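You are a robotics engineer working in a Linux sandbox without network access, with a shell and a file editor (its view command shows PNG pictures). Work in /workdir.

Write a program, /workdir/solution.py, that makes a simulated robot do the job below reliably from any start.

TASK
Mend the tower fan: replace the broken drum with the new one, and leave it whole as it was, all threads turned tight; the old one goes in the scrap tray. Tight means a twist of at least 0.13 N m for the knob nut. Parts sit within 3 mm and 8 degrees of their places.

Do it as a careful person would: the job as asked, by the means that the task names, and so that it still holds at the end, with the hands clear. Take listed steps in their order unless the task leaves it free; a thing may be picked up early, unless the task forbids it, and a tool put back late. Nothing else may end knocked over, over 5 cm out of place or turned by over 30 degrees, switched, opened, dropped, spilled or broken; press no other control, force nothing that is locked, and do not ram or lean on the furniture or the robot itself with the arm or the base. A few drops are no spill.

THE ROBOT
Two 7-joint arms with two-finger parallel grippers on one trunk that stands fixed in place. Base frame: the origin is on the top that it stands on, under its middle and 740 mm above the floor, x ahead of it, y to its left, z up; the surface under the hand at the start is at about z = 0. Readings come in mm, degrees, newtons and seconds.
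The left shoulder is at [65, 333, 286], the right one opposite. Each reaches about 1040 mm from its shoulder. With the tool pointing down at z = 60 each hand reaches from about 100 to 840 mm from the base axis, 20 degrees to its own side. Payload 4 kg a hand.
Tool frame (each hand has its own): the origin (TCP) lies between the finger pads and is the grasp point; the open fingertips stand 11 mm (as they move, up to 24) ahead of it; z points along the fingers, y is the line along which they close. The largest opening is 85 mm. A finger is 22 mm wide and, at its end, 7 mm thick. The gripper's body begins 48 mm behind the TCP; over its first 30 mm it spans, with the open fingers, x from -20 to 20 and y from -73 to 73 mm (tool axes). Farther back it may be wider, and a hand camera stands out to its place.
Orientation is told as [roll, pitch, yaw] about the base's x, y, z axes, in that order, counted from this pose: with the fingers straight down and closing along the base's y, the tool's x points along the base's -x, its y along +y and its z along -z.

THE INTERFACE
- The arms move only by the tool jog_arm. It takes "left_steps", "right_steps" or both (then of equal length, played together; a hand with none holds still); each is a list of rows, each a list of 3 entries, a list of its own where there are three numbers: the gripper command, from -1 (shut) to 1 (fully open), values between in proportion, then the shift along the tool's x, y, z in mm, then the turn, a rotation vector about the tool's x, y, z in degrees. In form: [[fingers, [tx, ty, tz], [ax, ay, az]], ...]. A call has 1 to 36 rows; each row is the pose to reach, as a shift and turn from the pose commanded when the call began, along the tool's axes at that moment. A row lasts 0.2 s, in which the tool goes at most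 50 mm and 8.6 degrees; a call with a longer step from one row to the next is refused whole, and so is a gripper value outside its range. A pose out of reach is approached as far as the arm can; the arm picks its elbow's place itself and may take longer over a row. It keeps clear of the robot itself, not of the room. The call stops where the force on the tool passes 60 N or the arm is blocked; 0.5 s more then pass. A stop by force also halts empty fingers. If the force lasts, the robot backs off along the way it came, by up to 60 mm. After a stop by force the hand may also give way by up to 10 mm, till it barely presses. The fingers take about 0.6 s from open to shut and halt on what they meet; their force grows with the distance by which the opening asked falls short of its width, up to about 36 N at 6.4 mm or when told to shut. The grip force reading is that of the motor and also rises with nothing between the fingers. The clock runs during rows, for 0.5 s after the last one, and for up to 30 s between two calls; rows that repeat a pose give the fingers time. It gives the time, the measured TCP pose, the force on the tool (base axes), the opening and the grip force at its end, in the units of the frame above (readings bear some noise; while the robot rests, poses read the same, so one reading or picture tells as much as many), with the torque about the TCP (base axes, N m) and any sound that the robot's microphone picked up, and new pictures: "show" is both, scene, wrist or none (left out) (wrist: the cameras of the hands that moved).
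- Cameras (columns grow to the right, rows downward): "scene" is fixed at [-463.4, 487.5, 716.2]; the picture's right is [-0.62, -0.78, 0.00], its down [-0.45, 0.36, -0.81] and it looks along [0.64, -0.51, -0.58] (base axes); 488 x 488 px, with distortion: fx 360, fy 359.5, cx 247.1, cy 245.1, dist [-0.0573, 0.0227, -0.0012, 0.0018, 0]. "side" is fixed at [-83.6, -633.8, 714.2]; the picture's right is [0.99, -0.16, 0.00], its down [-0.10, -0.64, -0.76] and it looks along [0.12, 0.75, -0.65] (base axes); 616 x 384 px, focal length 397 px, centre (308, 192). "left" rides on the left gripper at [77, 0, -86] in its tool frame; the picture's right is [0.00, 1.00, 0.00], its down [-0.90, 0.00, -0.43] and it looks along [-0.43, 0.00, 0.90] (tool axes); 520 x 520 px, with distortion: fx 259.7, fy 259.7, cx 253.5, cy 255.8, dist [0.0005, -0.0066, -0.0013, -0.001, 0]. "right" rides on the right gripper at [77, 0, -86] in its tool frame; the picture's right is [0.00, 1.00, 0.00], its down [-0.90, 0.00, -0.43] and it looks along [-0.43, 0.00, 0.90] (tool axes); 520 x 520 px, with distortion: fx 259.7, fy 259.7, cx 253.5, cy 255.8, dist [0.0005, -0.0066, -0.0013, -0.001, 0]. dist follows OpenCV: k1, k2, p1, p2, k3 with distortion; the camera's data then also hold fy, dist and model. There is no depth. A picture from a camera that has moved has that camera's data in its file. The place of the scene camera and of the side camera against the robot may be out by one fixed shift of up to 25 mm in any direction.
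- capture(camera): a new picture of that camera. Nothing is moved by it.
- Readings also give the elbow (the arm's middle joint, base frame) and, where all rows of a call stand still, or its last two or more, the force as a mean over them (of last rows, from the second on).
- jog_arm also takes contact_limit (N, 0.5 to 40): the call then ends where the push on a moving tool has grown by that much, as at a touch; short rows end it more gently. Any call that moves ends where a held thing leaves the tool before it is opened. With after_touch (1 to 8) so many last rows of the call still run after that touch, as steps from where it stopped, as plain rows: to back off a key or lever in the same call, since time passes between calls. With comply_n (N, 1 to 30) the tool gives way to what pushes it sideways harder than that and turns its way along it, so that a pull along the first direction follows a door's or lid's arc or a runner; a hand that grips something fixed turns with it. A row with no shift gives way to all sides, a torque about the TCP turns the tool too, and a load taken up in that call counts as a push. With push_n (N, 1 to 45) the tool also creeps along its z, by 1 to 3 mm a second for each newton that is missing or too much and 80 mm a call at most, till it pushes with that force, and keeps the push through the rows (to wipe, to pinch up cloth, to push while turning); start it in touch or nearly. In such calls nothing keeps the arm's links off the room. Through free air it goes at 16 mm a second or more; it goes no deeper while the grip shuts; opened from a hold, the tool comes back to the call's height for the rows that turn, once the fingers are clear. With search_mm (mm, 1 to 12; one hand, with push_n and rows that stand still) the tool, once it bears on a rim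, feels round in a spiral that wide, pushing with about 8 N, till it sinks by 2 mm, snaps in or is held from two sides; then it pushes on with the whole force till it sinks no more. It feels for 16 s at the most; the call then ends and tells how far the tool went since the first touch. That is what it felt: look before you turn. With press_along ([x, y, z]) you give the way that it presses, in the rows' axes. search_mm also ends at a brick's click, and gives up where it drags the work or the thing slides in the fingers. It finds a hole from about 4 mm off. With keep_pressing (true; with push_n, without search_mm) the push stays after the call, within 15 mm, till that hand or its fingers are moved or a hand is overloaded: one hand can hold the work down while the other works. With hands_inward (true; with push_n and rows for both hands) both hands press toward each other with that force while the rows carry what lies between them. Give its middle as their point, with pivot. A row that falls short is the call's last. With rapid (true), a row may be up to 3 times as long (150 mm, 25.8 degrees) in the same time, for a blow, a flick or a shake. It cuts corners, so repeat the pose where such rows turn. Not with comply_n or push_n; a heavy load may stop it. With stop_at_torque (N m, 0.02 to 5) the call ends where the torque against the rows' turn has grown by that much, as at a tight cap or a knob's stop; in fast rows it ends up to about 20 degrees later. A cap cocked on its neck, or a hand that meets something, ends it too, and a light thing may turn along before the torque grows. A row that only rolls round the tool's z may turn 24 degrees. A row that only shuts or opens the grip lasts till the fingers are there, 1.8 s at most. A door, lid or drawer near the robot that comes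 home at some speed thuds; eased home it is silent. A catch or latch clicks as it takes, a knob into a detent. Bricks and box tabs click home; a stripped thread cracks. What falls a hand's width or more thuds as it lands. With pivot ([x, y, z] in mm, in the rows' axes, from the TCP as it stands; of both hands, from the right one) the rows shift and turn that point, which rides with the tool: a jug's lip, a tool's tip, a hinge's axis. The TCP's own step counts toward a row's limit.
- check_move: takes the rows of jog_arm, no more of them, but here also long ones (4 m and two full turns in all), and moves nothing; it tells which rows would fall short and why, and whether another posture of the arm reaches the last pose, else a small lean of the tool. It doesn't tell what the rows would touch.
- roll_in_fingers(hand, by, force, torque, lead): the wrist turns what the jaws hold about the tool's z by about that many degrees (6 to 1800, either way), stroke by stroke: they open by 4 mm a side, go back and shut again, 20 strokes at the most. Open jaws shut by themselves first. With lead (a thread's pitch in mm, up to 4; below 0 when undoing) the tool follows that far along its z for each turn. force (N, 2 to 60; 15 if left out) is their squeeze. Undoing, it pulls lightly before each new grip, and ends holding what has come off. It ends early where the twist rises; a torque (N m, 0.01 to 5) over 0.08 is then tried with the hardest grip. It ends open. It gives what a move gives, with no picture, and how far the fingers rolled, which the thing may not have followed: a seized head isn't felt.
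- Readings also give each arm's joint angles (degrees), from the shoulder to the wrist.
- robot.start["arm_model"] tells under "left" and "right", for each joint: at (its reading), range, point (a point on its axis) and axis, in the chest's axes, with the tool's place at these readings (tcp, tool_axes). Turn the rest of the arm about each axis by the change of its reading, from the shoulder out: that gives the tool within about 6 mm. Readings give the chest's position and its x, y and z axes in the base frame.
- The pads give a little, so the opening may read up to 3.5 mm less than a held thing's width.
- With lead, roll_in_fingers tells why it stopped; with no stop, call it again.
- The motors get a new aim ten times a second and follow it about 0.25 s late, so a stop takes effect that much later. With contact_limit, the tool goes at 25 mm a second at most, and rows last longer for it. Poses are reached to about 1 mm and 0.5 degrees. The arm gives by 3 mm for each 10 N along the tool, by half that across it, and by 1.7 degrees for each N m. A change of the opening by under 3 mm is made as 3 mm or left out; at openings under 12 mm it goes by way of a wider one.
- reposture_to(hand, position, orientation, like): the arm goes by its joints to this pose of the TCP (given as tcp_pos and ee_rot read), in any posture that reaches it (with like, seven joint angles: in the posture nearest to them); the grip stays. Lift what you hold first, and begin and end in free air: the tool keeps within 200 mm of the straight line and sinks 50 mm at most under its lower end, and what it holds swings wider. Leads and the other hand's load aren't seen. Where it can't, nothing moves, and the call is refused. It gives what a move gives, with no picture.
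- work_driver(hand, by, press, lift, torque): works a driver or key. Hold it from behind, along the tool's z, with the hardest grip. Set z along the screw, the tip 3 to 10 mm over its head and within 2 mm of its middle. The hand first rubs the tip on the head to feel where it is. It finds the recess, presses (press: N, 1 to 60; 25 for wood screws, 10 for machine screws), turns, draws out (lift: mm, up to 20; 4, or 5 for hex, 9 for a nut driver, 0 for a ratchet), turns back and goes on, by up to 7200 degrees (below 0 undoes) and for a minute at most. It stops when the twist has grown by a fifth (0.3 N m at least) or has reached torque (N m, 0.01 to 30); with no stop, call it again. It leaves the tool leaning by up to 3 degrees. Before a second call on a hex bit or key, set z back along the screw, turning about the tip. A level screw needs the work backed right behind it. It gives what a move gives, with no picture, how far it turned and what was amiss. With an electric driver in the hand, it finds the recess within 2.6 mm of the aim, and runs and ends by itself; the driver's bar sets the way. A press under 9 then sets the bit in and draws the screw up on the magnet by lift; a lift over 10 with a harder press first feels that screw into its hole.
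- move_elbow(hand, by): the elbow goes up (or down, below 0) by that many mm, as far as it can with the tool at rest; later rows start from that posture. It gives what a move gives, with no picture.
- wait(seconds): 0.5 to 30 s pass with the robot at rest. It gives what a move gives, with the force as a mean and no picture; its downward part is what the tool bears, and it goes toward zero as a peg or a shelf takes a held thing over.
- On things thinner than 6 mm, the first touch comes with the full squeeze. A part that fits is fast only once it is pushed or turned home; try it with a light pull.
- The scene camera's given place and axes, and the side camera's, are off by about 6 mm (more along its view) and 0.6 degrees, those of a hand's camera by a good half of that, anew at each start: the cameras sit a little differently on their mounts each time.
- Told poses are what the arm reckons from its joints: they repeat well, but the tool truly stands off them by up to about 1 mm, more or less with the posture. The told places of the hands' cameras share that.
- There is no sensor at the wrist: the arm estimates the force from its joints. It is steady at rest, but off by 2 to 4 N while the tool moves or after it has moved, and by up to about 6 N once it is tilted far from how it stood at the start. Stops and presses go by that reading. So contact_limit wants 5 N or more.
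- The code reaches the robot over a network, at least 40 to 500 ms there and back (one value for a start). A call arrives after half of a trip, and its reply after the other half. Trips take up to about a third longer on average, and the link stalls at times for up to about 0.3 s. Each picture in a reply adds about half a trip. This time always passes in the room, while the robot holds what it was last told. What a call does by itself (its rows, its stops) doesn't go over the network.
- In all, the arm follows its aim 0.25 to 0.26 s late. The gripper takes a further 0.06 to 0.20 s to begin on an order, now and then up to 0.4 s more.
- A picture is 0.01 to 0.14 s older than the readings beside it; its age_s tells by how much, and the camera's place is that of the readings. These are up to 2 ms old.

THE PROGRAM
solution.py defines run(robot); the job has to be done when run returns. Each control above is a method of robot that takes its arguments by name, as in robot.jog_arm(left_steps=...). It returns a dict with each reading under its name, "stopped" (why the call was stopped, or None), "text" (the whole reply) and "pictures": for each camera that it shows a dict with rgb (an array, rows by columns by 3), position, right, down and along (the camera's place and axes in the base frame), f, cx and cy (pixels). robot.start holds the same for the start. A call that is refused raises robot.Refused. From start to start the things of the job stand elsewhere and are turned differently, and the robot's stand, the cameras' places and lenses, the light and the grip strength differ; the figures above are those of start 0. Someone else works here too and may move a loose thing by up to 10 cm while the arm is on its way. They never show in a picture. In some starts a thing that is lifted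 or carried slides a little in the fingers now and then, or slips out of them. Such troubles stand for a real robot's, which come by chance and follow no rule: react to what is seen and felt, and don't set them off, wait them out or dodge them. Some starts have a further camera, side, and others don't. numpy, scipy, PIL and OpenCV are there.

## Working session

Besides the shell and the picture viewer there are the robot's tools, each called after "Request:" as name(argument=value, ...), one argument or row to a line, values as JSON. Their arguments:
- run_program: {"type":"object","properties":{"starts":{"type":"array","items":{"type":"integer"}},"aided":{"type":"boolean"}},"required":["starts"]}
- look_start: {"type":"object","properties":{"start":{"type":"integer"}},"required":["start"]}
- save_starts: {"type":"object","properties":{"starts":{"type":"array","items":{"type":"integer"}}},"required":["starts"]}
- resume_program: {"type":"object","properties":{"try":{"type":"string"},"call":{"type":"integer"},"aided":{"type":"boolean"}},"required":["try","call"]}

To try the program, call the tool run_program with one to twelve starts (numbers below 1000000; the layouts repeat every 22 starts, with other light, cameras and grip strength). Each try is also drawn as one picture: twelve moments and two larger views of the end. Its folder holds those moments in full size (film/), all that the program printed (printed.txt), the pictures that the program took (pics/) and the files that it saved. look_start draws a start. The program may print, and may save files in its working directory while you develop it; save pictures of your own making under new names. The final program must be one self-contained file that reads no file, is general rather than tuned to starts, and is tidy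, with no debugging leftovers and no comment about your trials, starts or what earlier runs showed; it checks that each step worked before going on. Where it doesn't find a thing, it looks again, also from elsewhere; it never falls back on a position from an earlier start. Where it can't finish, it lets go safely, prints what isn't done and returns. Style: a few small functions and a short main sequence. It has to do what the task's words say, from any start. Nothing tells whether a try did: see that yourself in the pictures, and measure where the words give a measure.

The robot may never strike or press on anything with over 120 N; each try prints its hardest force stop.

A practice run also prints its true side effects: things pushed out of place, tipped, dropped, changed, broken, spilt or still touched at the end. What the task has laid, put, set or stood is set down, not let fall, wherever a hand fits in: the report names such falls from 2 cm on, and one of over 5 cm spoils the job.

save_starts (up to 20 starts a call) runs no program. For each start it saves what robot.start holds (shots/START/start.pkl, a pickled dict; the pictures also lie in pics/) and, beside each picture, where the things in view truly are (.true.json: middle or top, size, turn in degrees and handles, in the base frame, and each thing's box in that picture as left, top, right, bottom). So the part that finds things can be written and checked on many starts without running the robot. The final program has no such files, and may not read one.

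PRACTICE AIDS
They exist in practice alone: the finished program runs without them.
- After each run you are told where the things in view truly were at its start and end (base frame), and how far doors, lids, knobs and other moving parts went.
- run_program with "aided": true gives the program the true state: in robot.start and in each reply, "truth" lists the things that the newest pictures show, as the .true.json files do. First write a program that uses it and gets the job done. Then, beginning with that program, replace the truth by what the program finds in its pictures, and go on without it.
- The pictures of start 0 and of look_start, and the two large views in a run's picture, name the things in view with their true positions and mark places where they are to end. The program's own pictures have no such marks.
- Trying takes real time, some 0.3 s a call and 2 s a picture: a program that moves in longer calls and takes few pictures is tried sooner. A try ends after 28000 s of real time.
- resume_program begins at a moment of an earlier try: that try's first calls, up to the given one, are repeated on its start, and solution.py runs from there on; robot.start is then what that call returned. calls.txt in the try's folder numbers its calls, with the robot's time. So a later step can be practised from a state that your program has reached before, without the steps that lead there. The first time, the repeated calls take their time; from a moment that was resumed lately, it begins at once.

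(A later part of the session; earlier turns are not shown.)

```bash
cd /workdir && cat dev/src/b_move.py
```

```text
# ---------------------------------------------------------------- the bench

def disc(cells):
    return cv2.getStructuringElement(cv2.MORPH_ELLIPSE, (cells, cells))


def depth_in(mask):
    """How far each 10 mm cell lies inside the mask (below 0: outside)."""
    inner, outer = (cv2.distanceTransform(np.uint8(m), cv2.DIST_L2, 5) for m in (mask, ~mask))
    return 10 * np.clip(inner - outer, -100, 100)


class Bench:
    """What the pictures have shown of the bench top and of the room, in 10 mm cells."""

    def __init__(self, indoors):
        line = np.arange(-1200, 1201, 10)
        self.cells = np.stack(np.meshgrid(line, line, [0]), -1)[:, :, 0]
        self.bare = np.zeros(self.cells.shape[:2], bool)
        self.indoors = np.zeros_like(self.bare)
        self.indoors[self.index(np.array(indoors))] = True

    def index(self, points):
        cell = np.clip(np.round(points[..., :2] / 10).astype(int) + 120, 0, 240)
        return cell[..., 1], cell[..., 0]

    def add(self, view, exact):
        """Note the green in a view. Only a hand's camera is exact enough to call a cell bare."""
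        green = np.uint8(view.shows("green", view.project(self.cells)) > 0.8)
        _, patches, stats, _ = cv2.connectedComponentsWithStats(cv2.morphologyEx(green, cv2.MORPH_OPEN, disc(3)))
        green = (patches > 0) & (stats[patches, cv2.CC_STAT_AREA] > 150)
        self.bare |= green & exact
        self.indoors |= cv2.erode(np.uint8(green), disc(3 if exact else 7)) > 0
        hull = cv2.convexHull(cv2.findNonZero(np.uint8(self.indoors)))
        self.room = depth_in(cv2.fillConvexPoly(np.zeros(green.shape, np.uint8), hull, 1) > 0)

    def open_ground(self, posts):
        """Distance from what is neither bare bench nor one of the known posts."""
        unknown = np.uint8(~self.bare)
        for x, y, radius, _ in posts:
            cv2.circle(unknown, (round(x / 10) + 120, round(y / 10) + 120), round(radius / 10) + 2, 0, -1)
        return depth_in(cv2.morphologyEx(unknown, cv2.MORPH_OPEN, disc(7)) == 0)


# ---------------------------------------------------------------- the arms

class Arm:
    """One arm with its gripper and camera."""

    def __init__(self, robot, name):
        self.robot, self.name = robot, name
        base = robot.start["arm_model"][name]["point"][0]
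        self.shoulder = np.add(robot.start["chest position"], (base[0], base[1], 0))
        self.mount = None               # correction of the camera's told place
        self.opening = 85               # what the fingers are told
        self.held = self.in_hand = None
        self.bias = 0                   # by how much the held part looks higher than it is
        self.dead_ends = []             # poses that it failed to get to
        self.read(robot.start)
        self.aim = self.pose            # the pose last commanded, from which rows count

    def read(self, reply):
        def own(key):
            return np.array(reply[f"{self.name}_{key}"])

        turn = Rotation.from_euler("xyz", own("ee_rot"), degrees=True).as_rotvec(degrees=True)
        self.pose = nudge(np.r_[own("tcp_pos"), turn]) @ tool((0, 0, 0), 180)
        self.elbow, self.joints, self.width = own("elbow"), own("joint angles"), own("width")
        self.force, self.torque = own("force"), own("wrist_torque")
        return reply["stopped"]

    def rows(self, poses):
        steps = inv(self.aim) @ poses
        turns = Rotation.from_matrix(steps[:, :3, :3]).as_rotvec(degrees=True)
        for before, turn in zip(turns, turns[1:]):
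            if norm(turn - before) > 180:
                turn *= 1 - 360 / norm(turn)
        return [self.row(step[:3, 3], turn) for step, turn in zip(steps, turns)]

    def row(self, shift=(0, 0, 0), turn=(0, 0, 0)):
        return [self.opening / 42.5 - 1, [float(v) for v in shift], [float(v) for v in turn]]

    def jog(self, rows, **options):
        """Run the rows; gives why they were stopped, if they were."""
        stopped = self.read(self.robot.jog_arm(**{f"{self.name}_steps": rows}, show="none", **options))
        self.aim = self.aim @ nudge(np.r_[rows[-1][1], rows[-1][2]])
        _, shift, turn = self.rows(self.pose[None])[0]
        if stopped or "push_n" in options:
            self.aim = self.pose @ frame((0, 0, 0 if stopped else GIVE * options["push_n"]))
        else:       # a small miss is the servos' play, a large one an error of the reckoning
            self.aim = self.aim @ nudge(np.r_[shift, turn] * np.clip(max(norm(shift) / 2.5, norm(turn) / 1.5), 0.25, 1))
        if self.held and self.width < 2 * self.held.radius - 8:
            part, self.held = self.held, None
            part.pose, part.lost = self.pose @ self.in_hand, True
            raise Trouble(f"the {part.name} has slipped out of the fingers")
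        return stopped

    def reaches(self, poses):
        reply = self.robot.check_move(**{f"{self.name}_steps": self.rows(poses)})
        return "fall short" not in reply["text"]

    def line(self, target, stride=30, **options):
        """Go straight to the target."""
        _, shift, turn = self.rows(target[None])[0]
        count = int(max(norm(shift) / stride, norm(turn) / 8)) + 1
        shares = np.linspace(0, 1, min(count, 36) + 1)[1:, None]
        return self.jog([self.row(*both) for both in zip(shares * shift, shares * turn)], **options)

    def settle(self, target, within=0.5):
        """Go to a target close by, and take out what the servos leave."""
        for _ in range(3):
            self.line(target)
            if norm(self.pose[:3, 3] - target[:3, 3]) < within:
                break

    def grip(self, opening):
        self.opening = min(opening, 85)
        return self.jog([self.row()])

    def roll(self, angle, stride=13, **options):
        """Turn the upright tool counterclockwise, seen from above."""
        shares = np.linspace(0, 1, int(abs(angle) / stride) + 2)[1:]
        return self.jog([self.row(turn=(0, 0, -angle * share)) for share in shares], **options)

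    def height_over(self, place):
        """How high the held part is over a place."""
        return (self.pose @ self.in_hand)[2, 3] - place[2, 3]

    def raise_elbow(self):
        self.read(self.robot.move_elbow(hand=self.name, by=250))
        self.aim = self.pose

    def polar(self, poses):
        """Azimuth and distance from the shoulder, height, heading against the azimuth, pitch."""
        out = poses[..., :2, 3] - self.shoulder[:2]
        heading = wrap(bearing(poses[..., :3, 1]) + 90 - bearing(out))
        pitch = np.degrees(np.arctan2(poses[..., 2, 0], -poses[..., 2, 2]))
        return np.stack([bearing(out), norm(out, axis=-1), poses[..., 2, 3], heading, pitch], -1)

    def effort(self, poses):
        """A small cost for the way to each pose; a large one for a wrist flip, or close to a dead end."""
        start, ends = self.polar(self.pose), self.polar(poses)
        flips = self.posture(self.from_polar(np.linspace(start + 0 * ends, ends, 12)))[2].min(0) < 0
        cost = abs(ends - start) @ (1 / 100, 1 / 500, 0, 1 / 300, 0) + 5 * (flips & (abs(ends - start)[..., 4] > 55))
        for pose in self.dead_ends:
            cost += 20 * shortfall(norm((poses - pose)[..., :3, :] * (100, 100, 100, 1), axis=(-2, -1)), 120)
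        return cost

    def from_polar(self, values):
        azimuth, distance, z, heading, pitch = np.moveaxis(values, -1, 0)
        a = np.radians(azimuth)
        pos = np.stack([self.shoulder[0] + distance * np.cos(a), self.shoulder[1] + distance * np.sin(a), z], -1)
        return tool(pos, azimuth + heading, pitch)

    def posture(self, poses):
        """With the elbow up: its place, the upper arm's lean, and the play left in the joints."""
        wrist = poses[..., :3, 3] - WRIST * poses[..., :3, 2]
        span = wrist - self.shoulder
        reach, level = norm(span, axis=-1), norm(span[..., :2], axis=-1)
        spread = (UPPER_ARM ** 2 + reach ** 2 - FOREARM ** 2) / (2 * UPPER_ARM * reach)
        lean = np.arctan2(level, span[..., 2]) - np.arccos(np.clip(spread, -1, 1))
        upper = np.stack([span[..., 0] / level * np.sin(lean), span[..., 1] / level * np.sin(lean), np.cos(lean)], -1)
        elbow = self.shoulder + UPPER_ARM * upper
        forearm = ((wrist - elbow)[..., None, :] @ poses[..., :3, :3])[..., 0, :] / FOREARM
        bend = np.degrees(np.arccos(np.clip(forearm[..., 2], -1, 1)))
        inward = bearing(span) * -np.sign(self.shoulder[1])
        twist = wrap(bearing(poses[..., :2, 3] - self.shoulder[:2]) - bearing(span))
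        play = [60 - abs(twist), (reach - 252) / 2, (726 - reach) / 2, 113 - bend, bend - 15, 168 - abs(bearing(forearm)), 115 - inward]
        return elbow, np.degrees(lean), np.min(play, 0)

    def spheres(self, poses, opening, elbow):
        """Centres and radii of spheres that cover the arm and what it holds."""
        finger = (opening / 2 + 4, 8, 13), (opening / 2 + 6, -14, 15), (opening / 4 + 32, -42, 22), (54, -80, 20)
        hand = [(0, side * y, z, r) for y, z, r in finger for side in (-1, 1)]
        hand += [(84, 0, -95, 23), (-45, 0, -98, 27), (58, 25, -158, 22), (58, -25, -158, 22)]
        if self.held:
            radius, height = self.held.radius, self.held.height
            levels = np.linspace(0.7 * radius, height, 1 + int(height / 40))
            hand += [(*(self.in_hand @ (0, 0, z, 1))[:3], radius) for z in levels]
        hand = np.array(hand + [(0, 0, z, 44) for z in (-105, -155, -205, -255)] + [(0, 0, -WRIST, 55)])
        centres = carried(poses, hand[:, :3])
        wrist, elbow = centres[..., -1:, :], elbow[..., None, :]
        shares = np.array([[0.25], [0.5], [0.75]])
        links = [wrist + shares * (elbow - wrist), elbow, elbow + shares[:2] * (self.shoulder - elbow)]
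        return np.concatenate([centres] + links, -2), np.r_[hand[:, 3], 48, 48, 48, 60, 50, 50]


def shortfall(value, margin):
    return np.clip(1 - value / margin, 0, 3) ** 2


def barrier(value, margin):
    """A cost that grows as the value falls under the margin, and blocks once it is below 0."""
    return 4 * shortfall(value, margin) + (value < 0) * (BLOCKED - value)


def gaps(centres, radii, others, other_radii):
    """The least gap between each set of spheres and the other spheres."""
    squares = (centres ** 2).sum(-1)[..., None] + (others ** 2).sum(-1) - 2 * centres @ others.T
    return ((np.sqrt(abs(squares)) - other_radii).min(-1) - radii).min(-1)


class Room:
    """Both arms, what stands round them, and the moves that keep clear of it."""

    def __init__(self, robot, things):
        self.robot, self.things = robot, things
        self.arms = [Arm(robot, "left"), Arm(robot, "right")]
        self.chance = np.random.default_rng(0)
        pictures = robot.start["pictures"]
        self.cameras = list(pictures)
        known = [p["position"] for p in pictures.values()] + [arm.shoulder for arm in self.arms]
        self.bench = Bench(known + [arm.pose[:3, 3] for arm in self.arms])
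        self.first_views = [self.note(name, picture) for name, picture in pictures.items()]

    def note(self, camera, picture):
        mounts = {arm.name: arm.mount for arm in self.arms}
        view = View(picture, mounts.get(camera))
        self.bench.add(view, camera in mounts)
        return view

    def look(self, camera):
        return self.note(camera, self.robot.capture(camera=camera)["pictures"][camera])

    def other(self, arm):
        return self.arms[arm is self.arms[0]]

    def posts(self, skip=()):
        """Upright cylinders (x, y, radius, top) round the robot's stand and the things."""
        posts = [(0, 0, 52, 45), (42, 0, 36, 105), (-15, 0, 36, 105), (-78, 0, 38, 115)]
        posts += [(*arm.shoulder[:2], 48, 300) for arm in self.arms]
        for thing in self.things:
            if not thing.lost and thing not in skip:
                points = carried(thing.pose, thing.points)
                middle = points[:, :2].mean(0)
                posts.append((*middle, norm(points[:, :2] - middle, axis=1).max(), points[:, 2].max()))
                if thing.name == "fan":
                    posts.append((*middle, 5, ROD_TOP))
        return np.array(posts)

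    def room_to_spare(self, arm, centres, radii, skip, other_stays):
        """The least gap from each set of spheres to the posts and to the robot itself."""
        posts, other = self.posts(skip), self.other(arm)
        beside = np.hypot(centres[..., :1] - posts[:, 0], centres[..., 1:2] - posts[:, 1]) - posts[:, 2]
        above = centres[..., 2:] - posts[:, 3]
        to_post = np.hypot(np.maximum(beside, 0), np.maximum(above, 0)) + np.minimum(np.maximum(beside, above), 0)
        body = [(20 - h / 4, 0, h, 26) for h in range(120, 900, 40)] + [(*a.shoulder, 60) for a in self.arms]
        body = np.array(body + [(*other.shoulder[:2], h, 50) for h in (350, 410)])
        gap = np.minimum((to_post.min(-1) - radii).min(-1), gaps(centres, radii, body[:, :3], body[:, 3]))
        if other_stays:
            return np.minimum(gap, gaps(centres, radii, *other.spheres(other.pose, other.width, other.elbow)) - 10)
        over_shoulder = other.shoulder + np.outer((180, 260, 340), (0, 0, 1))
        return np.minimum(gap, np.maximum(gaps(centres, radii, over_shoulder, 75), 8))

    def cost(self, arm, poses, opening, skip=(), en_route=False):
        """How tight and awkward each tool pose is; en route, the other arm stays as it stands."""
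        elbow, lean, play = arm.posture(poses)
        centres, radii = arm.spheres(poses, opening, elbow)
        z, cells = centres[..., 2], self.bench.index(centres)
        floor = (z - radii)[..., 4:12].min(-1) + 15
        if en_route:
            lowest = carried(poses @ arm.in_hand, arm.held.points[::4])[..., 2] if arm.held else z[..., :2] - 16
            floor = np.minimum(floor, lowest.min(-1) - 12)
        gap = np.minimum(floor, self.room_to_spare(arm, centres, radii, [*skip, arm.held], en_route))

        ground = self.bench.open_ground(self.posts())[cells]
        sheer = np.maximum(ground, z - 275) - radii
        sloped = np.maximum(sheer, (z - 70 + 1.7 * ground) / 2 - radii).min(-1)
        wall = (self.bench.room[cells] - radii)[..., :-3]
        aloft = (poses[..., 2, 3] / 450) ** 2 + shortfall(ground[..., :2].min(-1), 60) / 4 if arm.held else 0
        return (barrier(gap - 3, 35) + barrier(play, 10) + shortfall(lean, 12) + 4 * shortfall(wall.min(-1), 30)
                + (3 if en_route else 1) * shortfall(sheer.min(-1), 45) + 3 * shortfall(sloped, 30)
                + BLOCKED * (sloped < -25) + aloft)

    def route(self, arm, target):
        """Poses, one a row, along the best of many paths by way of two points."""
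        start, end = arm.polar(arm.pose), arm.polar(target)
        rolled = arm.joints[6] * (-1 if arm.name == "left" else 1)
        start[3] = rolled + wrap(start[3] - rolled)

        def trace(vias, count):
            corners = np.concatenate([0 * vias[:, :1] + start, vias, 0 * vias[:, :1] + end], 1)
            shares = np.linspace(0, 1, count, endpoint=False)[:, None]
            values = corners[:, :3, None] + shares * np.diff(corners, axis=1)[:, :, None]
            values = np.concatenate([values.reshape(len(vias), -1, 5), corners[:, 3:]], 1)
            poses = arm.from_polar(values)
            shift = norm(np.diff(poses[..., :3, 3], axis=1), axis=-1)
            turn = np.hypot(np.diff(values[..., 0] + values[..., 3]), np.diff(values[..., 4]))
            return values, np.maximum(shift / 36, turn / 7.5)

        shares = np.sort(self.chance.uniform(-0.3, 1.3, (120, 2, 5)).clip(0, 1), 1)
        shares[0] = [[1 / 3], [2 / 3]]
        vias = start + shares * (end - start)
        vias[30:, :, 1:3] += self.chance.uniform((-40, 0), (120, 220), (90, 1, 2))
        for spread in np.linspace(2, 0, 10):
            values, rows = trace(vias, 9)
            costs = self.cost(arm, arm.from_polar(values), max(arm.width, arm.opening), en_route=True)
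            best = vias[((2 * (costs[:, 1:] + costs[:, :-1]) + 1) * rows).sum(1).argmin()]
            steps = self.chance.normal(0, (10, 35, 45, 25, 8), (40, 2, 5)) * (self.chance.random((40, 2, 5)) < 0.4)
            vias = np.array([best, *(best + spread * steps)])
        (values,), (rows,) = trace(vias[:1], 30)
        done = np.r_[0, np.cumsum(rows)]
        stops = np.linspace(0, done[-1], int(done[-1]) + 2)[1:]
        return arm.from_polar(np.stack([np.interp(stops, done, column) for column in values.T], 1))

    def follow(self, arm, poses, then):
        """Go along the poses, leg by leg; False if they, or the poses in then, can't be reached."""
        costs = self.cost(arm, np.array([arm.pose, *poses]), max(arm.width, arm.opening), en_route=True)
        if costs.max() >= max(BLOCKED, costs[0] + 5):
            return False
        longest = 22 if np.ptp(poses[:, 2, 2]) < 0.3 else 12        # rows tilt the tool from the leg's start
        legs = np.array_split(poses, 1 + (len(poses) - 1) // longest)
        for leg in legs:
            if not arm.reaches(np.array([*leg[::-3][::-1], *(then if leg is legs[-1] else ())])):
                return False
            stopped = arm.jog(arm.rows(leg))
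            if stopped or norm(arm.pose[:3, 3] - leg[-1, :3, 3]) > 15:
                arm.dead_ends += [poses[-1], *then]
                raise Trouble(f"the {arm.name} hand was held up: {stopped}")
        return True

    def travel(self, arm, target, then=()):
        """Go to the target through free air, if the poses in then can be reached from it."""
        for attempt in range(4):
            if self.follow(arm, self.route(arm, target), then):
                break
            if attempt == 1:
                arm.raise_elbow()
        else:
            arm.dead_ends += [target, *then]
            raise Trouble(f"the {arm.name} hand finds no way")
        elbow, lean, _ = arm.posture(arm.pose)
        if norm(elbow - arm.elbow) > 70 and lean * np.sign(arm.joints[1]) > 6:
            arm.raise_elbow()

    def go(self, arm, target, then=()):
        """Travel, after the other arm has made way."""
        other, start, end = self.other(arm), arm.polar(arm.pose), arm.polar(target)
        poses = np.array([*arm.from_polar(np.linspace(start, end, 6)), *then])
        centres, radii = arm.spheres(poses, 85, arm.posture(poses)[0])
        if gaps(centres, radii, *other.spheres(other.pose, other.width, other.elbow)).min() < 50:
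            self.stand_by(other, [(swept, radii) for swept in centres])
        self.travel(arm, target, then)

    def stand_by(self, arm, sweep=()):
        """Take the arm to the nearest easy pose up in the air, away from the other's sweep."""
        choices = np.stack(np.meshgrid(np.arange(-130, 131, 10), (380, 450, 540), (320, 390),
                                       (-135, -90, 0, 90, 135), 0), -1).reshape(-1, 5)
        poses = arm.from_polar(choices)
        ways = arm.from_polar(np.linspace(arm.polar(arm.pose), choices, 6)[1:])
        costs = self.cost(arm, ways, arm.width, en_route=True)
        cost = np.where(costs[-1] < BLOCKED, costs[-1], np.inf) + costs.max(0) / 8 + 1.5 * arm.effort(poses)
        if sweep:
            own = arm.spheres(poses, arm.width, arm.posture(poses)[0])
            spare = np.array([gaps(*own, *spheres) for spheres in sweep])
            cost += 12 * shortfall(spare.min(0), 130) + barrier(spare[5:].min(0) - 20, 30)
        if norm(poses[cost.argmin(), :3, 3] - arm.pose[:3, 3]) > 10:
            self.travel(arm, poses[cost.argmin()])

    def free_roll(self, arm, skip):
        """How far the upright tool can roll where it stands: clockwise (below 0), counterclockwise."""
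        turns = np.outer((-1, 1), np.arange(0, 331, 5))
        costs = self.cost(arm, arm.pose @ frame(yaw=-turns), 85, skip, en_route=True)
        return turns[:, 1] * np.cumprod(costs[:, 1:] < costs[:, :1] + 4, 1).sum(1)

    def get_ready(self, arm):
        """Bring the elbow up without taking the shoulder over to its other side."""
        if norm(arm.posture(arm.pose)[0] - arm.elbow) > 50:
            now = arm.polar(arm.pose)
            poses = arm.from_polar(now + np.arange(-150, 151, 10)[:, None] * (0, 1, 0, 0, 0))
            sided = shortfall(arm.posture(poses)[1] * np.sign(arm.joints[1]), 9)
            wall = shortfall(self.bench.room[self.bench.index(poses[:, :3, 3])] - 80, 40) * (np.arange(31) > 15)
            arm.line(poses[(sided + 3 * wall + apart(poses, arm.pose) / 1000).argmin()])
            arm.raise_elbow()
```

```bash
cd /workdir && sed -n 1,330p dev/src/c_job.py
```

```text
# ---------------------------------------------------------------- the job

BACK = frame((0, 0, -HOVER))


class Job:
    def __init__(self, robot):
        self.fan = Thing("fan", "white", [(2, 0), (8, 6), (8, 16), (6, 20), (2, 22)], box=(40, 40))
        self.tray = Thing("scrap tray", "red", [(9, 25), (8, 28)], box=(66, 51))
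        self.old = Thing("broken drum", "brown", [(20.8, 0), (20.8, 90)], bore=3.4, seat=31, grip=85)
        self.new = Thing("new drum", "blue", [(20.8, 0), (20.8, 90)], bore=3.4, seat=31, grip=85)
        self.sleeve = Thing("sleeve", "white", [(29, 0), (29, 106)], bore=25, seat=22, grip=98)
        self.plate = Thing("top plate", "teal", [(24.8, 0), (28.9, 4), (28.9, 12), (27, 14)],
                           bore=3.4, seat=124, grip=25)
        self.knob = Thing("knob nut", "dark", [(15.6, 0), (15.6, 15.5), (14.2, 17)], seat=KNOB_SEAT, grip=27.5)
        self.stack = [self.old, self.sleeve, self.plate, self.knob]     # what is on the fan, from below
        self.room = Room(robot, [self.tray, self.new, self.fan, *self.stack])
        self.undone = 0         # by how much the knob nut is turned back from tight
        self.worker = None      # the arm that works at the fan
        self.stroke = None      # the headings between which it can roll there
        self.station = None     # where the fan stood when those two were chosen

    # ---- finding things

    def place_stack(self):
        """Note where the parts on the fan are."""
        self.knob.seat = KNOB_SEAT + np.clip(self.undone, 0, THREAD) / 360
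        for part in [] if self.fan.lost else self.stack:
            part.pose, part.lost = self.fan.pose @ frame((0, 0, part.seat)), False

    def likeness(self, thing, view, poses, play=0.25):
        """How much the view looks as if the thing stood at each pose; the fan counts with its top."""
        tops = [part for part in self.stack if part.seat > 100 and thing is self.fan]
        scores = [view.match(p, poses @ frame((0, 0, p.seat)), play) for p in tops]
        return np.mean(scores + [view.match(thing, poses, play)], 0)

    def scan(self, thing, view, near, stance):
        """The pose round about a point at which the view looks most like the thing."""
        span = 1 if thing.round and stance[2, 2] > 0.5 else 180
        for reach, step, turn, play in ((140, 7, 30, 0.25), (28, 4, 6, thing.play)):
            poses = frame(lattice((*near[:2], 0), reach, step)[:, None], np.arange(0, span, turn)).reshape(-1, 4, 4)
            best = poses[self.likeness(thing, view, poses @ stance, play).argmax()]
            near = best[:3, 3]
        return best @ stance

    def weigh(self, thing, view, guess, trust=0.0):
        """Fit the thing from a guess; gives how well the view bears that out, and the pose."""
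        pose, share = view.locate(thing, guess, (8, 8, 0), 0 if thing.round and guess[2, 2] > 0.5 else 6)
        return (share + trust > 0.42) * share * (self.likeness(thing, view, pose[None], thing.play)[0] + trust), pose

    def sight(self, thing, view, near):
        """Seek a thing in a view, where it was and then round about; note its pose if it is there."""
        fits = [] if thing.lost else [self.weigh(thing, view, thing.pose, TRUST)]
        if not fits or fits[0][0] < SEEN + TRUST:
            fits += [self.weigh(thing, view, self.scan(thing, view, near, stance)) for stance in thing.stances]
        score, pose = max(fits, key=lambda fitted: fitted[0])
        thing.lost = score < SEEN
        if not thing.lost:
            thing.put(pose)
            self.place_stack()
        return not thing.lost

    def expect(self, thing, view, within=18):
        """See that a thing is still where it was; a part on the fan, by way of the fan."""
        thing = self.fan if thing in self.stack else thing
        before = carried(thing.pose, thing.points)
        seen = self.sight(thing, view, thing.pose[:3, 3])
        if not seen or norm(carried(thing.pose, thing.points) - before, axis=1).max() > within:
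            raise Trouble(f"the {thing.name} isn't where it was")

    def look_over(self, point):
        """Take a picture of a point from high up, with the hand that does it best."""
        poses = np.concatenate([tool(point, HEADINGS, pitch) @ frame((x, 0, -back))
                                for pitch, x, back in ((0, 0, 320), (0, 90, 320), (0, -90, 320), (25, -60, 350))])
        arms = self.room.arms
        costs = np.array([self.room.cost(arm, poses, arm.width) + arm.effort(poses) + 5 * bool(arm.held) for arm in arms])
        which, best = np.unravel_index(costs.argmin(), costs.shape)
        if costs.min() < BLOCKED:
            self.room.go(arms[which], poses[best])
        return self.room.look(arms[which].name)

    def fell_on_fan(self, part):
        """Whether a part that was lost over the fan sits on it again."""
        view = self.look_over(self.fan.pose[:3, 3])
        self.expect(self.fan, view)
        seat = self.fan.pose @ frame((0, 0, part.seat))
        pose, share = view.locate(part, seat, (2, 2, 2))
        if share > 0.35 and norm(pose[:3, 3] - seat[:3, 3]) < 8:
            self.stack.append(part)
            self.place_stack()
        return part in self.stack

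    def find(self, thing, views):
        """Search the bench for a thing: likely places first, then those not yet looked at."""
        if thing.seat and thing.pose is not None and apart(thing.pose, self.fan.pose) < 30 and self.fell_on_fan(thing):
            return
        room, places = self.room, frame(lattice((100, 0, 0), 760, 12))
        posts = room.posts()[:6]
        free = (norm(places[:, None, :2, 3] - posts[:, :2], axis=2) - posts[:, 2]).min(1) > thing.radius / 2
        places = places[free & (room.bench.room[room.bench.index(places[:, :3, 3])] > 30)]
        likely = np.max([self.likeness(thing, view, places) for view in views], 0)
        far = apart(places, frame((200, 0, 0))) / 3000 if thing.pose is None else apart(places, thing.pose) / 500
        unseen = np.ones(len(places))
        for _ in range(8):
            guess = places[(np.maximum(likely, 0.3) / (1 + 3 * far) * unseen).argmax()]
            view = self.look_over(guess[:3, 3])
            if self.sight(thing, view, guess[:3, 3]):
                return
            unseen = np.minimum(unseen, apart(places, guess) / 250)
            likely = np.maximum(likely, self.likeness(thing, view, places))
        raise Trouble(f"the {thing.name} is not to be found")

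    # ---- choosing hands, grasps and places

    def lift(self, part, place):
        """How far a part has to go straight up from a place to be clear."""
        return ROD_TOP + 20 - part.seat if self.host(place) is self.fan else 50

    def host(self, place):
        """The fan or the tray, if the place is on or in it."""
        for thing, reach in ((self.fan, (10, 10)), (self.tray, (66, 51))):
            if (abs((inv(thing.pose) @ place)[..., :2, 3]) < reach).all():
                return thing
        return None

    def site_cost(self, arm, part, places, grasps):
        """The cost of taking or leaving a part at each place with each grasp; the fingers close level."""
        host, at = self.host(places), places[:, None] @ grasps
        skip = [part, host] + (self.stack if host is self.fan else [])
        level, cost = abs(at[..., 2, 1]) < 0.05, np.full(at.shape[:2], np.inf)
        stages = np.stack([at[level], at[level] @ BACK, raised(at[level], self.lift(part, places))])
        cost[level] = self.room.cost(arm, stages, min(2 * part.radius + 24, 85), skip).max(0)
        return cost

    def on_fan(self, part):
        return (self.fan.pose @ frame((0, 0, part.seat)))[None], np.zeros(1)

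    def in_tray(self, part):
        points = np.array([(x, y, 4) for x in (-24, 0, 24) for y in (-12, 0, 12)])
        return self.tray.pose @ frame(points), norm(points[:, :2], axis=1) / 25

    def on_bench(self, part):
        """Bare spots, with a cost for being far from the fan or in the way of other things."""
        bench, points = self.room.bench, lattice((100, 0, 0), 760, 25)
        posts = self.room.posts([part])
        space = (norm(points[:, None, :2] - posts[:, :2], axis=2) - posts[:, 2]).min(1)
        space = np.minimum(space, depth_in(bench.bare)[bench.index(points)])
        space -= part.height / 2 if part.lies() else part.radius
        points, space = points[space > 15], space[space > 15]
        cost = norm(points - self.fan.pose[:3, 3], axis=1) / 300 + 3 * shortfall(space, 45)
        if part.tall:
            for thing in (self.fan, self.tray, self.new):
                if thing is not part:
                    cost += 12 * shortfall(apart(frame(points), thing.pose), 170)
        best = np.argsort(cost)[:150]
        if not len(best):
            raise Trouble(f"there is no room for the {part.name}")
        return frame(points[best]), cost[best]

    def ways(self, part, at_fan):
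        """The hands and grasps that come into question, with a cost for the slant."""
        pitches = (0, 25, 45, -25) if part.tall else (0, 12, -12, 25, -25)
        if part.lies():
            pitches = (45, -45, 60, -60, 75, 90, 105, -105, 120, -120, 135, -135)
        for arm in [self.worker] if at_fan else self.room.arms:
            for pitch in (0,) if at_fan else pitches:
                yield arm, part.grasps(pitch), abs(pitch) / (25 if part.tall else 8)

    def plan(self, part, goal):
        """The cost, hand and grasp of the best way to bring the part to the goal in one go."""
        places, extra = goal(part)
        to_fan, options = goal == self.on_fan, []
        for arm, grasps, slant in self.ways(part, to_fan or part in self.stack):
            take = self.site_cost(arm, part, part.pose[None], grasps)[0] + arm.effort(part.pose @ grasps)
            if take.min() < BLOCKED:
                keyed = to_fan and part in (self.sleeve, self.plate)
                leave = self.site_cost(arm, part, places, grasps if keyed else grasps[::3]) + extra[:, None]
                total = take + slant + (leave[0] if keyed else leave.min())
                options.append((total.min(), arm, grasps[total.argmin()]))
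        return min(options, key=lambda option: option[0], default=(np.inf, None, None))

    def relay(self, part, goal):
        """Spots on the bench from which some hand can bring the part on to the goal."""
        places, extra = goal(part)
        spots, cost = self.on_bench(part)
        if part.lies():
            spots = (spots[::3, None] @ frame(yaw=HEADINGS[::3]) @ part.stances[1]).reshape(-1, 4, 4)
            cost = np.repeat(cost[::3], len(HEADINGS[::3]))
        last = [((self.site_cost(arm, part, places[:50], grasps) + extra[:50, None]).min() + slant, arm, grasps)
                for arm, grasps, slant in self.ways(part, goal == self.on_fan)]
        leave, arm, grasps = min(last, key=lambda option: option[0])
        cost = cost + leave + self.site_cost(arm, part, spots, grasps[::3]).min(1)
        return lambda _: (spots, cost)

    def next_stage(self, part, goal):
        """The cost, hand, grasp and goal of the part's next move. One that lies is stood up first."""
        stage = self.on_bench if part.lies() else goal
        direct = *self.plan(part, stage), stage
        if direct[0] > 6 and (part.lies() or stage != self.on_bench):
            stop = self.relay(part, stage)
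            first = *self.plan(part, stop), stop
            if first[0] + 2 < direct[0]:
                return first
        return direct

    def choose_worker(self):
        """Choose the arm that stands best at the fan, and the longest stroke that it has there."""
        options, headings = [], np.arange(-155, 156, 5)
        for arm in self.room.arms:
            azimuth = bearing(self.fan.pose[:3, 3] - arm.shoulder)
            points = self.fan.pose[:3, 3] + np.outer((165, 175, 118, 270), (0, 0, 1))
            costs = self.room.cost(arm, tool(points[:, None], azimuth + headings), 56, [self.fan, *self.stack])
            sweep = costs[:2].max(0)
            options += [(sweep[a:b + 1].max() + costs[:, a:b + 1].max(0).min() + 200 / (b - a), arm, azimuth + headings[[a, b]])
                        for a in range(len(headings)) for b in range(a + 12, len(headings), 6)]
        cost, self.worker, self.stroke = min(options, key=lambda option: option[0])
        if cost >= BLOCKED:
            raise Trouble("no hand can work at the fan")
        self.station = self.fan.pose

    def calibrate(self):
        """Find where the worker's camera truly sits, by rolling it round over the fan."""
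        arm, views = self.worker, []
        azimuth = bearing(self.fan.pose[:3, 3] - arm.shoulder)
        for heading, z in ((145, 280), (50, 220), (-50, 280), (-145, 220)):
            headings, heights = np.meshgrid(np.arange(-155, 156, 10), np.arange(205, 300, 15))
            poses = tool(self.fan.pose[:3, 3] + heights[..., None] * (0, 0, 1), azimuth + headings)
            cost = self.room.cost(arm, poses, arm.width) + abs(headings - heading) / 30 + abs(heights - z) / 100
            self.room.go(arm, poses.reshape(-1, 4, 4)[cost.argmin()])
            views.append(self.room.look(arm.name))
            self.expect(self.fan, views[-1])
        things = [self.fan] + [part for part in self.stack[-2:] if part is not self.sleeve][:1]
        slack = (4, 4, 4, 0.4, 0.4, 0.4), (8, 8, 0, 0, 0, 6), (8, 8, 0, 0, 0, 0)
        arm.mount, poses, _ = fit(views, things, [t.pose for t in things], slack[:len(things) + 1])
        self.fan.pose = poses[0]
        self.place_stack()

    # ---- taking and leaving

    def approach(self, arm, part, grasp):
        """Bring the open fingers round the part, looking at it on the way; anew, if it isn't seen between them."""
        arm.opening = min(2 * part.radius + 24, 85)
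        target = part.pose @ grasp
        self.room.go(arm, target @ BACK, [target])
        for again in (False, True):
            self.expect(part, self.room.look(arm.name))
            target[:3, 3] = (part.pose @ grasp)[:3, 3]
            if any(arm.line(target @ frame((0, 0, -back)), 5, contact_limit=8) for back in (45, 4)):
                arm.line(target @ BACK)
                arm.dead_ends.append(target)
                raise Trouble(f"the fingers meet something at the {part.name}")
            arm.settle(target, 0.7)
            pose, share = self.room.look(arm.name).locate(part, part.pose, (3, 3, 4 * part.tall))
            if again or (share > 0.35 and apart(pose, part.pose) < 6):
                return
            arm.line(target @ BACK)

    def close_on(self, arm, part):
        arm.grip(0)
        if abs(arm.width + 1 - 2 * part.radius) > 4:
            self.let_go(arm, part)
            raise Trouble(f"the fingers missed the {part.name}")

    def let_go(self, arm, part):
        arm.held = None
        arm.grip(2 * part.radius + 24)
        arm.line(arm.pose @ BACK)

    def hold(self, arm, part):
        """Note the gripped part as held, and see how it sits between the fingers."""
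        pose, share = self.room.look(arm.name).locate(part, part.pose, (3, 3, 4 * part.tall))
        pose = pose if share > 0.25 else part.pose
        arm.bias = pose[2, 3] - part.pose[2, 3]
        arm.held, arm.in_hand = part, inv(arm.pose) @ raised(pose, -arm.bias)
        if part in self.stack:
            self.stack.remove(part)

    def watch_slide(self, arm):
        """See how far the held part has slid down between the fingers; gives the view."""
        view = self.room.look(arm.name)
        before = raised(arm.pose @ arm.in_hand, arm.bias)
        pose, share = view.locate(arm.held, before, (0, 0, 5))
        if share > 0.25 and pose[2, 3] < before[2, 3]:
            arm.in_hand = inv(arm.pose) @ raised(pose, -arm.bias)
        return view

    def hold_over(self, arm, goal):
        """Carry the held part to just over the best place of the goal; gives that place."""
        part = arm.held
        places, extra = goal(part)
        keyed = goal == self.on_fan and part in (self.sleeve, self.plate)
        turns = frame(yaw=np.zeros(1) if keyed else HEADINGS)
        grasps = turns @ inv(arm.in_hand)
        cost = self.site_cost(arm, part, places, grasps) + extra[:, None] + arm.effort(places[:, None] @ grasps)
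        i, j = np.unravel_index(cost.argmin(), cost.shape)
        if cost.min() >= BLOCKED:
            raise Trouble(f"the hand can't set the {part.name} down there")
        target, host = places[i] @ grasps[j], self.host(places[i])
        self.room.go(arm, raised(target, self.lift(part, places[i])), [target])
        view = self.watch_slide(arm)
        if host:
            self.expect(host, view)
            places, _ = goal(part)
        return places[i] @ turns[j]

    def lower(self, arm, place):
        """Lower the held part until it bears on something; gives its height over the place."""
        arm.line(raised(arm.pose, -6 - arm.height_over(place)), 5, contact_limit=7)
        if abs(arm.height_over(place)) > HOME:
            self.watch_slide(arm)
        return arm.height_over(place)

    def set_down(self, arm, place):
        """Lower the held part until it stands."""
        target = place @ inv(arm.in_hand)
        arm.line(raised(target, 35))
        if self.lower(arm, place) > 3 and self.lower(arm, place) > 6:
            arm.line(raised(target, 60))
            self.room.bench.bare[self.room.bench.index(lattice(place[:3, 3], 60, 5))] = False
            raise Trouble(f"something is under the {arm.held.name}")

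    def regrip(self, arm, part, turn):
        """Open the fingers round a part on the fan, roll them by the turn and grip it again."""
        arm.line(raised(arm.pose, 1))
        arm.grip(2 * part.radius + 14)
        arm.roll(turn)
        arm.settle(tool(part.pose[:3, 3] + (0, 0, part.grip), bearing(arm.pose[:3, 1]) + 90), 1.2)
        self.close_on(arm, part)
```

```bash
cd /workdir && sed -n 331,700p dev/src/c_job.py
```

```text
    def find_key(self, arm, place):
        """Turn the sleeve under a light push, a little one way and then all round the other, till it drops."""
        skip = [self.fan, self.sleeve, *self.stack]
        arm.roll(min(self.room.free_roll(arm, skip)[1], 12), 2, push_n=6, stop_at_torque=0.25)
        for _ in range(14):
            if arm.height_over(place) < HOME:
                break
            ahead, behind = self.room.free_roll(arm, skip)
            if ahead <= -10:
                arm.roll(max(ahead, -50), 2, push_n=6, stop_at_torque=0.25)
            else:
                self.sleeve.pose, arm.held = raised(place, arm.height_over(place)), None
                self.regrip(arm, self.sleeve, behind)
                self.hold(arm, self.sleeve)

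    def fit_on(self, arm, place):
        """Lower the held part over the rod on to its seat; the knob, on to the start of its thread."""
        part, target = arm.held, place @ inv(arm.in_hand)
        tip = ROD_TOP - part.seat
        arm.line(raised(target, tip + 6))
        arm.settle(raised(target, tip + 2.5))
        height = self.lower(arm, place)
        for _ in range(3):
            if height < HOME:
                break
            if part is self.sleeve and height < 8:
                self.find_key(arm, place)
            else:
                arm.jog([arm.row()] * 2, push_n=8, search_mm=3)
            height = self.lower(arm, place)
        if not -4 < height < HOME:
            arm.line(raised(arm.pose, tip + 20 - height), 15)
            raise Trouble(f"the {part.name} doesn't go home")

    def leave(self, arm, goal):
        """Bring the held part to the goal and see that it is there."""
        part = arm.held
        place = self.hold_over(arm, goal)
        if goal == self.on_fan:
            self.fit_on(arm, place)
            self.stack.append(part)
        else:
            self.set_down(arm, place)
        part.pose, arm.held = place, None
        if part is not self.knob or goal != self.on_fan:
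            self.let_go(arm, part)
            self.expect(part, self.room.look(arm.name))

    def bring(self, part, goal):
        """Bring a part to the goal, by way of a spot on the bench where one grasp can't do it."""
        for _ in range(4):
            cost, arm, grasp, stage = self.next_stage(part, goal)
            if cost >= BLOCKED:
                self.expect(part, self.look_over(part.pose[:3, 3]))
                break
            self.approach(arm, part, grasp)
            self.close_on(arm, part)
            self.hold(arm, part)
            arm.line(raised(arm.pose, self.lift(part, part.pose)), 15)
            self.leave(arm, stage)
            if stage == goal:
                return
        raise Trouble(f"no hand can bring the {part.name} to its place")

    # ---- the knob nut

    def heading(self):
        """The worker's heading, counted as its stroke is."""
        return self.stroke.mean() + wrap(bearing(self.worker.pose[:3, 1]) + 90 - self.stroke.mean())

    def take_knob(self, heading):
        grasp = tool((0, 0, self.knob.grip), heading - bearing(self.knob.pose[:3, 0]))
        self.approach(self.worker, self.knob, grasp)
        self.close_on(self.worker, self.knob)

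    def turn_knob(self, angle, stiff, **options):
        """Turn the gripped knob by up to the angle; if it may be stiff, slowly and pressing the fan down."""
        arm, before = self.worker, self.heading()
        if stiff and arm.force[2] < FIRM / 2:
            arm.jog([arm.row()] * 3, push_n=FIRM)
        if stiff:
            stopped = arm.roll(np.clip(angle, -160, 160), 6, push_n=FIRM, **options)
        else:
            stopped = arm.roll(max(angle, 40 - self.undone), push_n=9, **options)
        self.undone += self.heading() - before
        self.place_stack()
        return stopped

    def comes_off(self):
        """Lift the gripped knob; if the fan comes along, let it down again."""
        arm = self.worker
        self.hold(arm, self.knob)
        arm.line(raised(arm.pose, self.lift(self.knob, self.knob.pose)), 5)
        view, rise = self.watch_slide(arm), arm.height_over(self.knob.pose)
        stays, follows = (view.locate(self.plate, raised(self.plate.pose, z), (1.5, 1.5, 1))[1] for z in (0, rise))
        if stays > follows + 0.05:
            self.undone = THREAD
            return True
        arm.line(raised(arm.pose, -rise), 3)
        arm.held = None
        self.stack.append(self.knob)
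        return False

    def unscrew(self):
        """Undo the knob nut and lay it aside."""
        if self.knob not in self.stack:
            return self.bring(self.knob, self.on_bench)
        arm, (low, high) = self.worker, self.stroke
        self.take_knob(low)
        while self.undone < 2 * THREAD:
            self.turn_knob(high - low, self.undone < SNUG)
            if self.undone > THREAD + 200 and self.comes_off():
                return self.leave(arm, self.on_bench)
            self.regrip(arm, self.knob, low - self.heading())
        self.undone = 0
        raise Trouble("the knob nut doesn't come off")

    def holds(self):
        """Whether the gripped knob stands up to a firm twist."""
        at_rest, twists = max(self.worker.torque[2], 0), []
        for _ in range(3):
            self.turn_knob(-4, True)
            twists.append(self.worker.torque[2] - at_rest)
        return np.mean(twists) > TIGHT

    def screw_on(self):
        """Set the knob nut on its thread and run it down until it is tight."""
        arm, (low, high) = self.worker, self.stroke
        if self.knob in self.stack:
            self.take_knob(high)
        else:
            self.bring(self.knob, self.on_fan)
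        stopped = None
        while self.undone > -THREAD / 2:
            stiff = stopped or self.undone < SNUG
            if stiff or not low + 30 < self.heading() < high + 10:
                self.regrip(arm, self.knob, high - self.heading())
            stopped = self.turn_knob(low - self.heading(), stiff, stop_at_torque=0.3)
            if stiff and stopped and self.heading() > high - 25 and self.holds():
                self.let_go(arm, self.knob)
                if self.undone < 540:
                    return self.expect(self.fan, self.room.look(arm.name), 50)
                self.unscrew()
                break
        raise Trouble("the knob nut doesn't tighten")

    # ---- the steps as a whole

    def scrap(self):
        """See that the broken drum is in the tray, and bring it there if it isn't."""
        if self.old not in self.stack:
            view = self.look_over(self.old.pose[:3, 3])
            self.expect(self.old, view)
            if self.host(self.old.pose) is self.tray:
                return self.expect(self.tray, view)
        self.bring(self.old, self.in_tray)

    def take_stock(self, views=None):
        """Find what is lost, set down what is held, and get a hand ready for the fan."""
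        room = self.room
        for thing in room.things:
            if thing.lost and thing not in self.stack:
                views = views or [room.look(name) for name in room.cameras]
                self.find(thing, views)
        for arm in room.arms:
            if arm.held:
                self.leave(arm, self.on_bench)
        if self.station is None or apart(self.station, self.fan.pose) > 15:
            self.choose_worker()
        if self.worker.mount is None:
            self.calibrate()

    def begin(self):
        for arm in self.room.arms:
            self.room.get_ready(arm)
        self.take_stock(self.room.first_views)

    def back_off(self):
        """Open fingers that carry nothing, and raise hands that are low."""
        for arm in self.room.arms:
            if not arm.held and not arm.opening:
                arm.grip(arm.width + 24)
            if arm.pose[2, 3] < 195:
                arm.line(raised(arm.pose, min(200 - arm.pose[2, 3], 100)), 20)

    def persist(self, step, *arguments):
        """Do a step; after trouble, put things straight and do it again."""
        for attempt in range(ATTEMPTS):
            try:
                if attempt:
                    self.back_off()
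                    self.take_stock()
                return step(*arguments)
            except (Trouble, self.room.robot.Refused) as trouble:
                print("Trouble:", trouble)
        raise Trouble("it keeps going wrong")

    def withdraw(self):
        """Leave both hands empty and clear of the work."""
        self.back_off()
        for arm in self.room.arms:
            if arm.held:
                self.lower(arm, frame())
                self.let_go(arm, arm.held)
            if arm.pose[2, 3] < 300:
                self.room.stand_by(arm)


def run(robot):
    job = Job(robot)
    steps = [("find the fan, the new drum and the tray", job.begin),
             ("take off the knob nut", job.unscrew),
             ("take off the top plate", job.bring, job.plate, job.on_bench),
             ("take off the sleeve", job.bring, job.sleeve, job.on_bench),
             ("scrap the broken drum", job.scrap),
             ("put on the new drum", job.bring, job.new, job.on_fan),
             ("put back the sleeve", job.bring, job.sleeve, job.on_fan),
             ("put back the top plate", job.bring, job.plate, job.on_fan),
             ("screw the knob nut tight", job.screw_on),
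             ("check the scrap tray", job.scrap)]
    try:
        while steps:
            job.persist(*steps[0][1:])
            steps.pop(0)
    except Trouble:
        print("Not done:", ", ".join(step[0] for step in steps))
    try:
        job.withdraw()
    except (Trouble, robot.Refused) as trouble:
        print("The hands may not be clear:", trouble)
```

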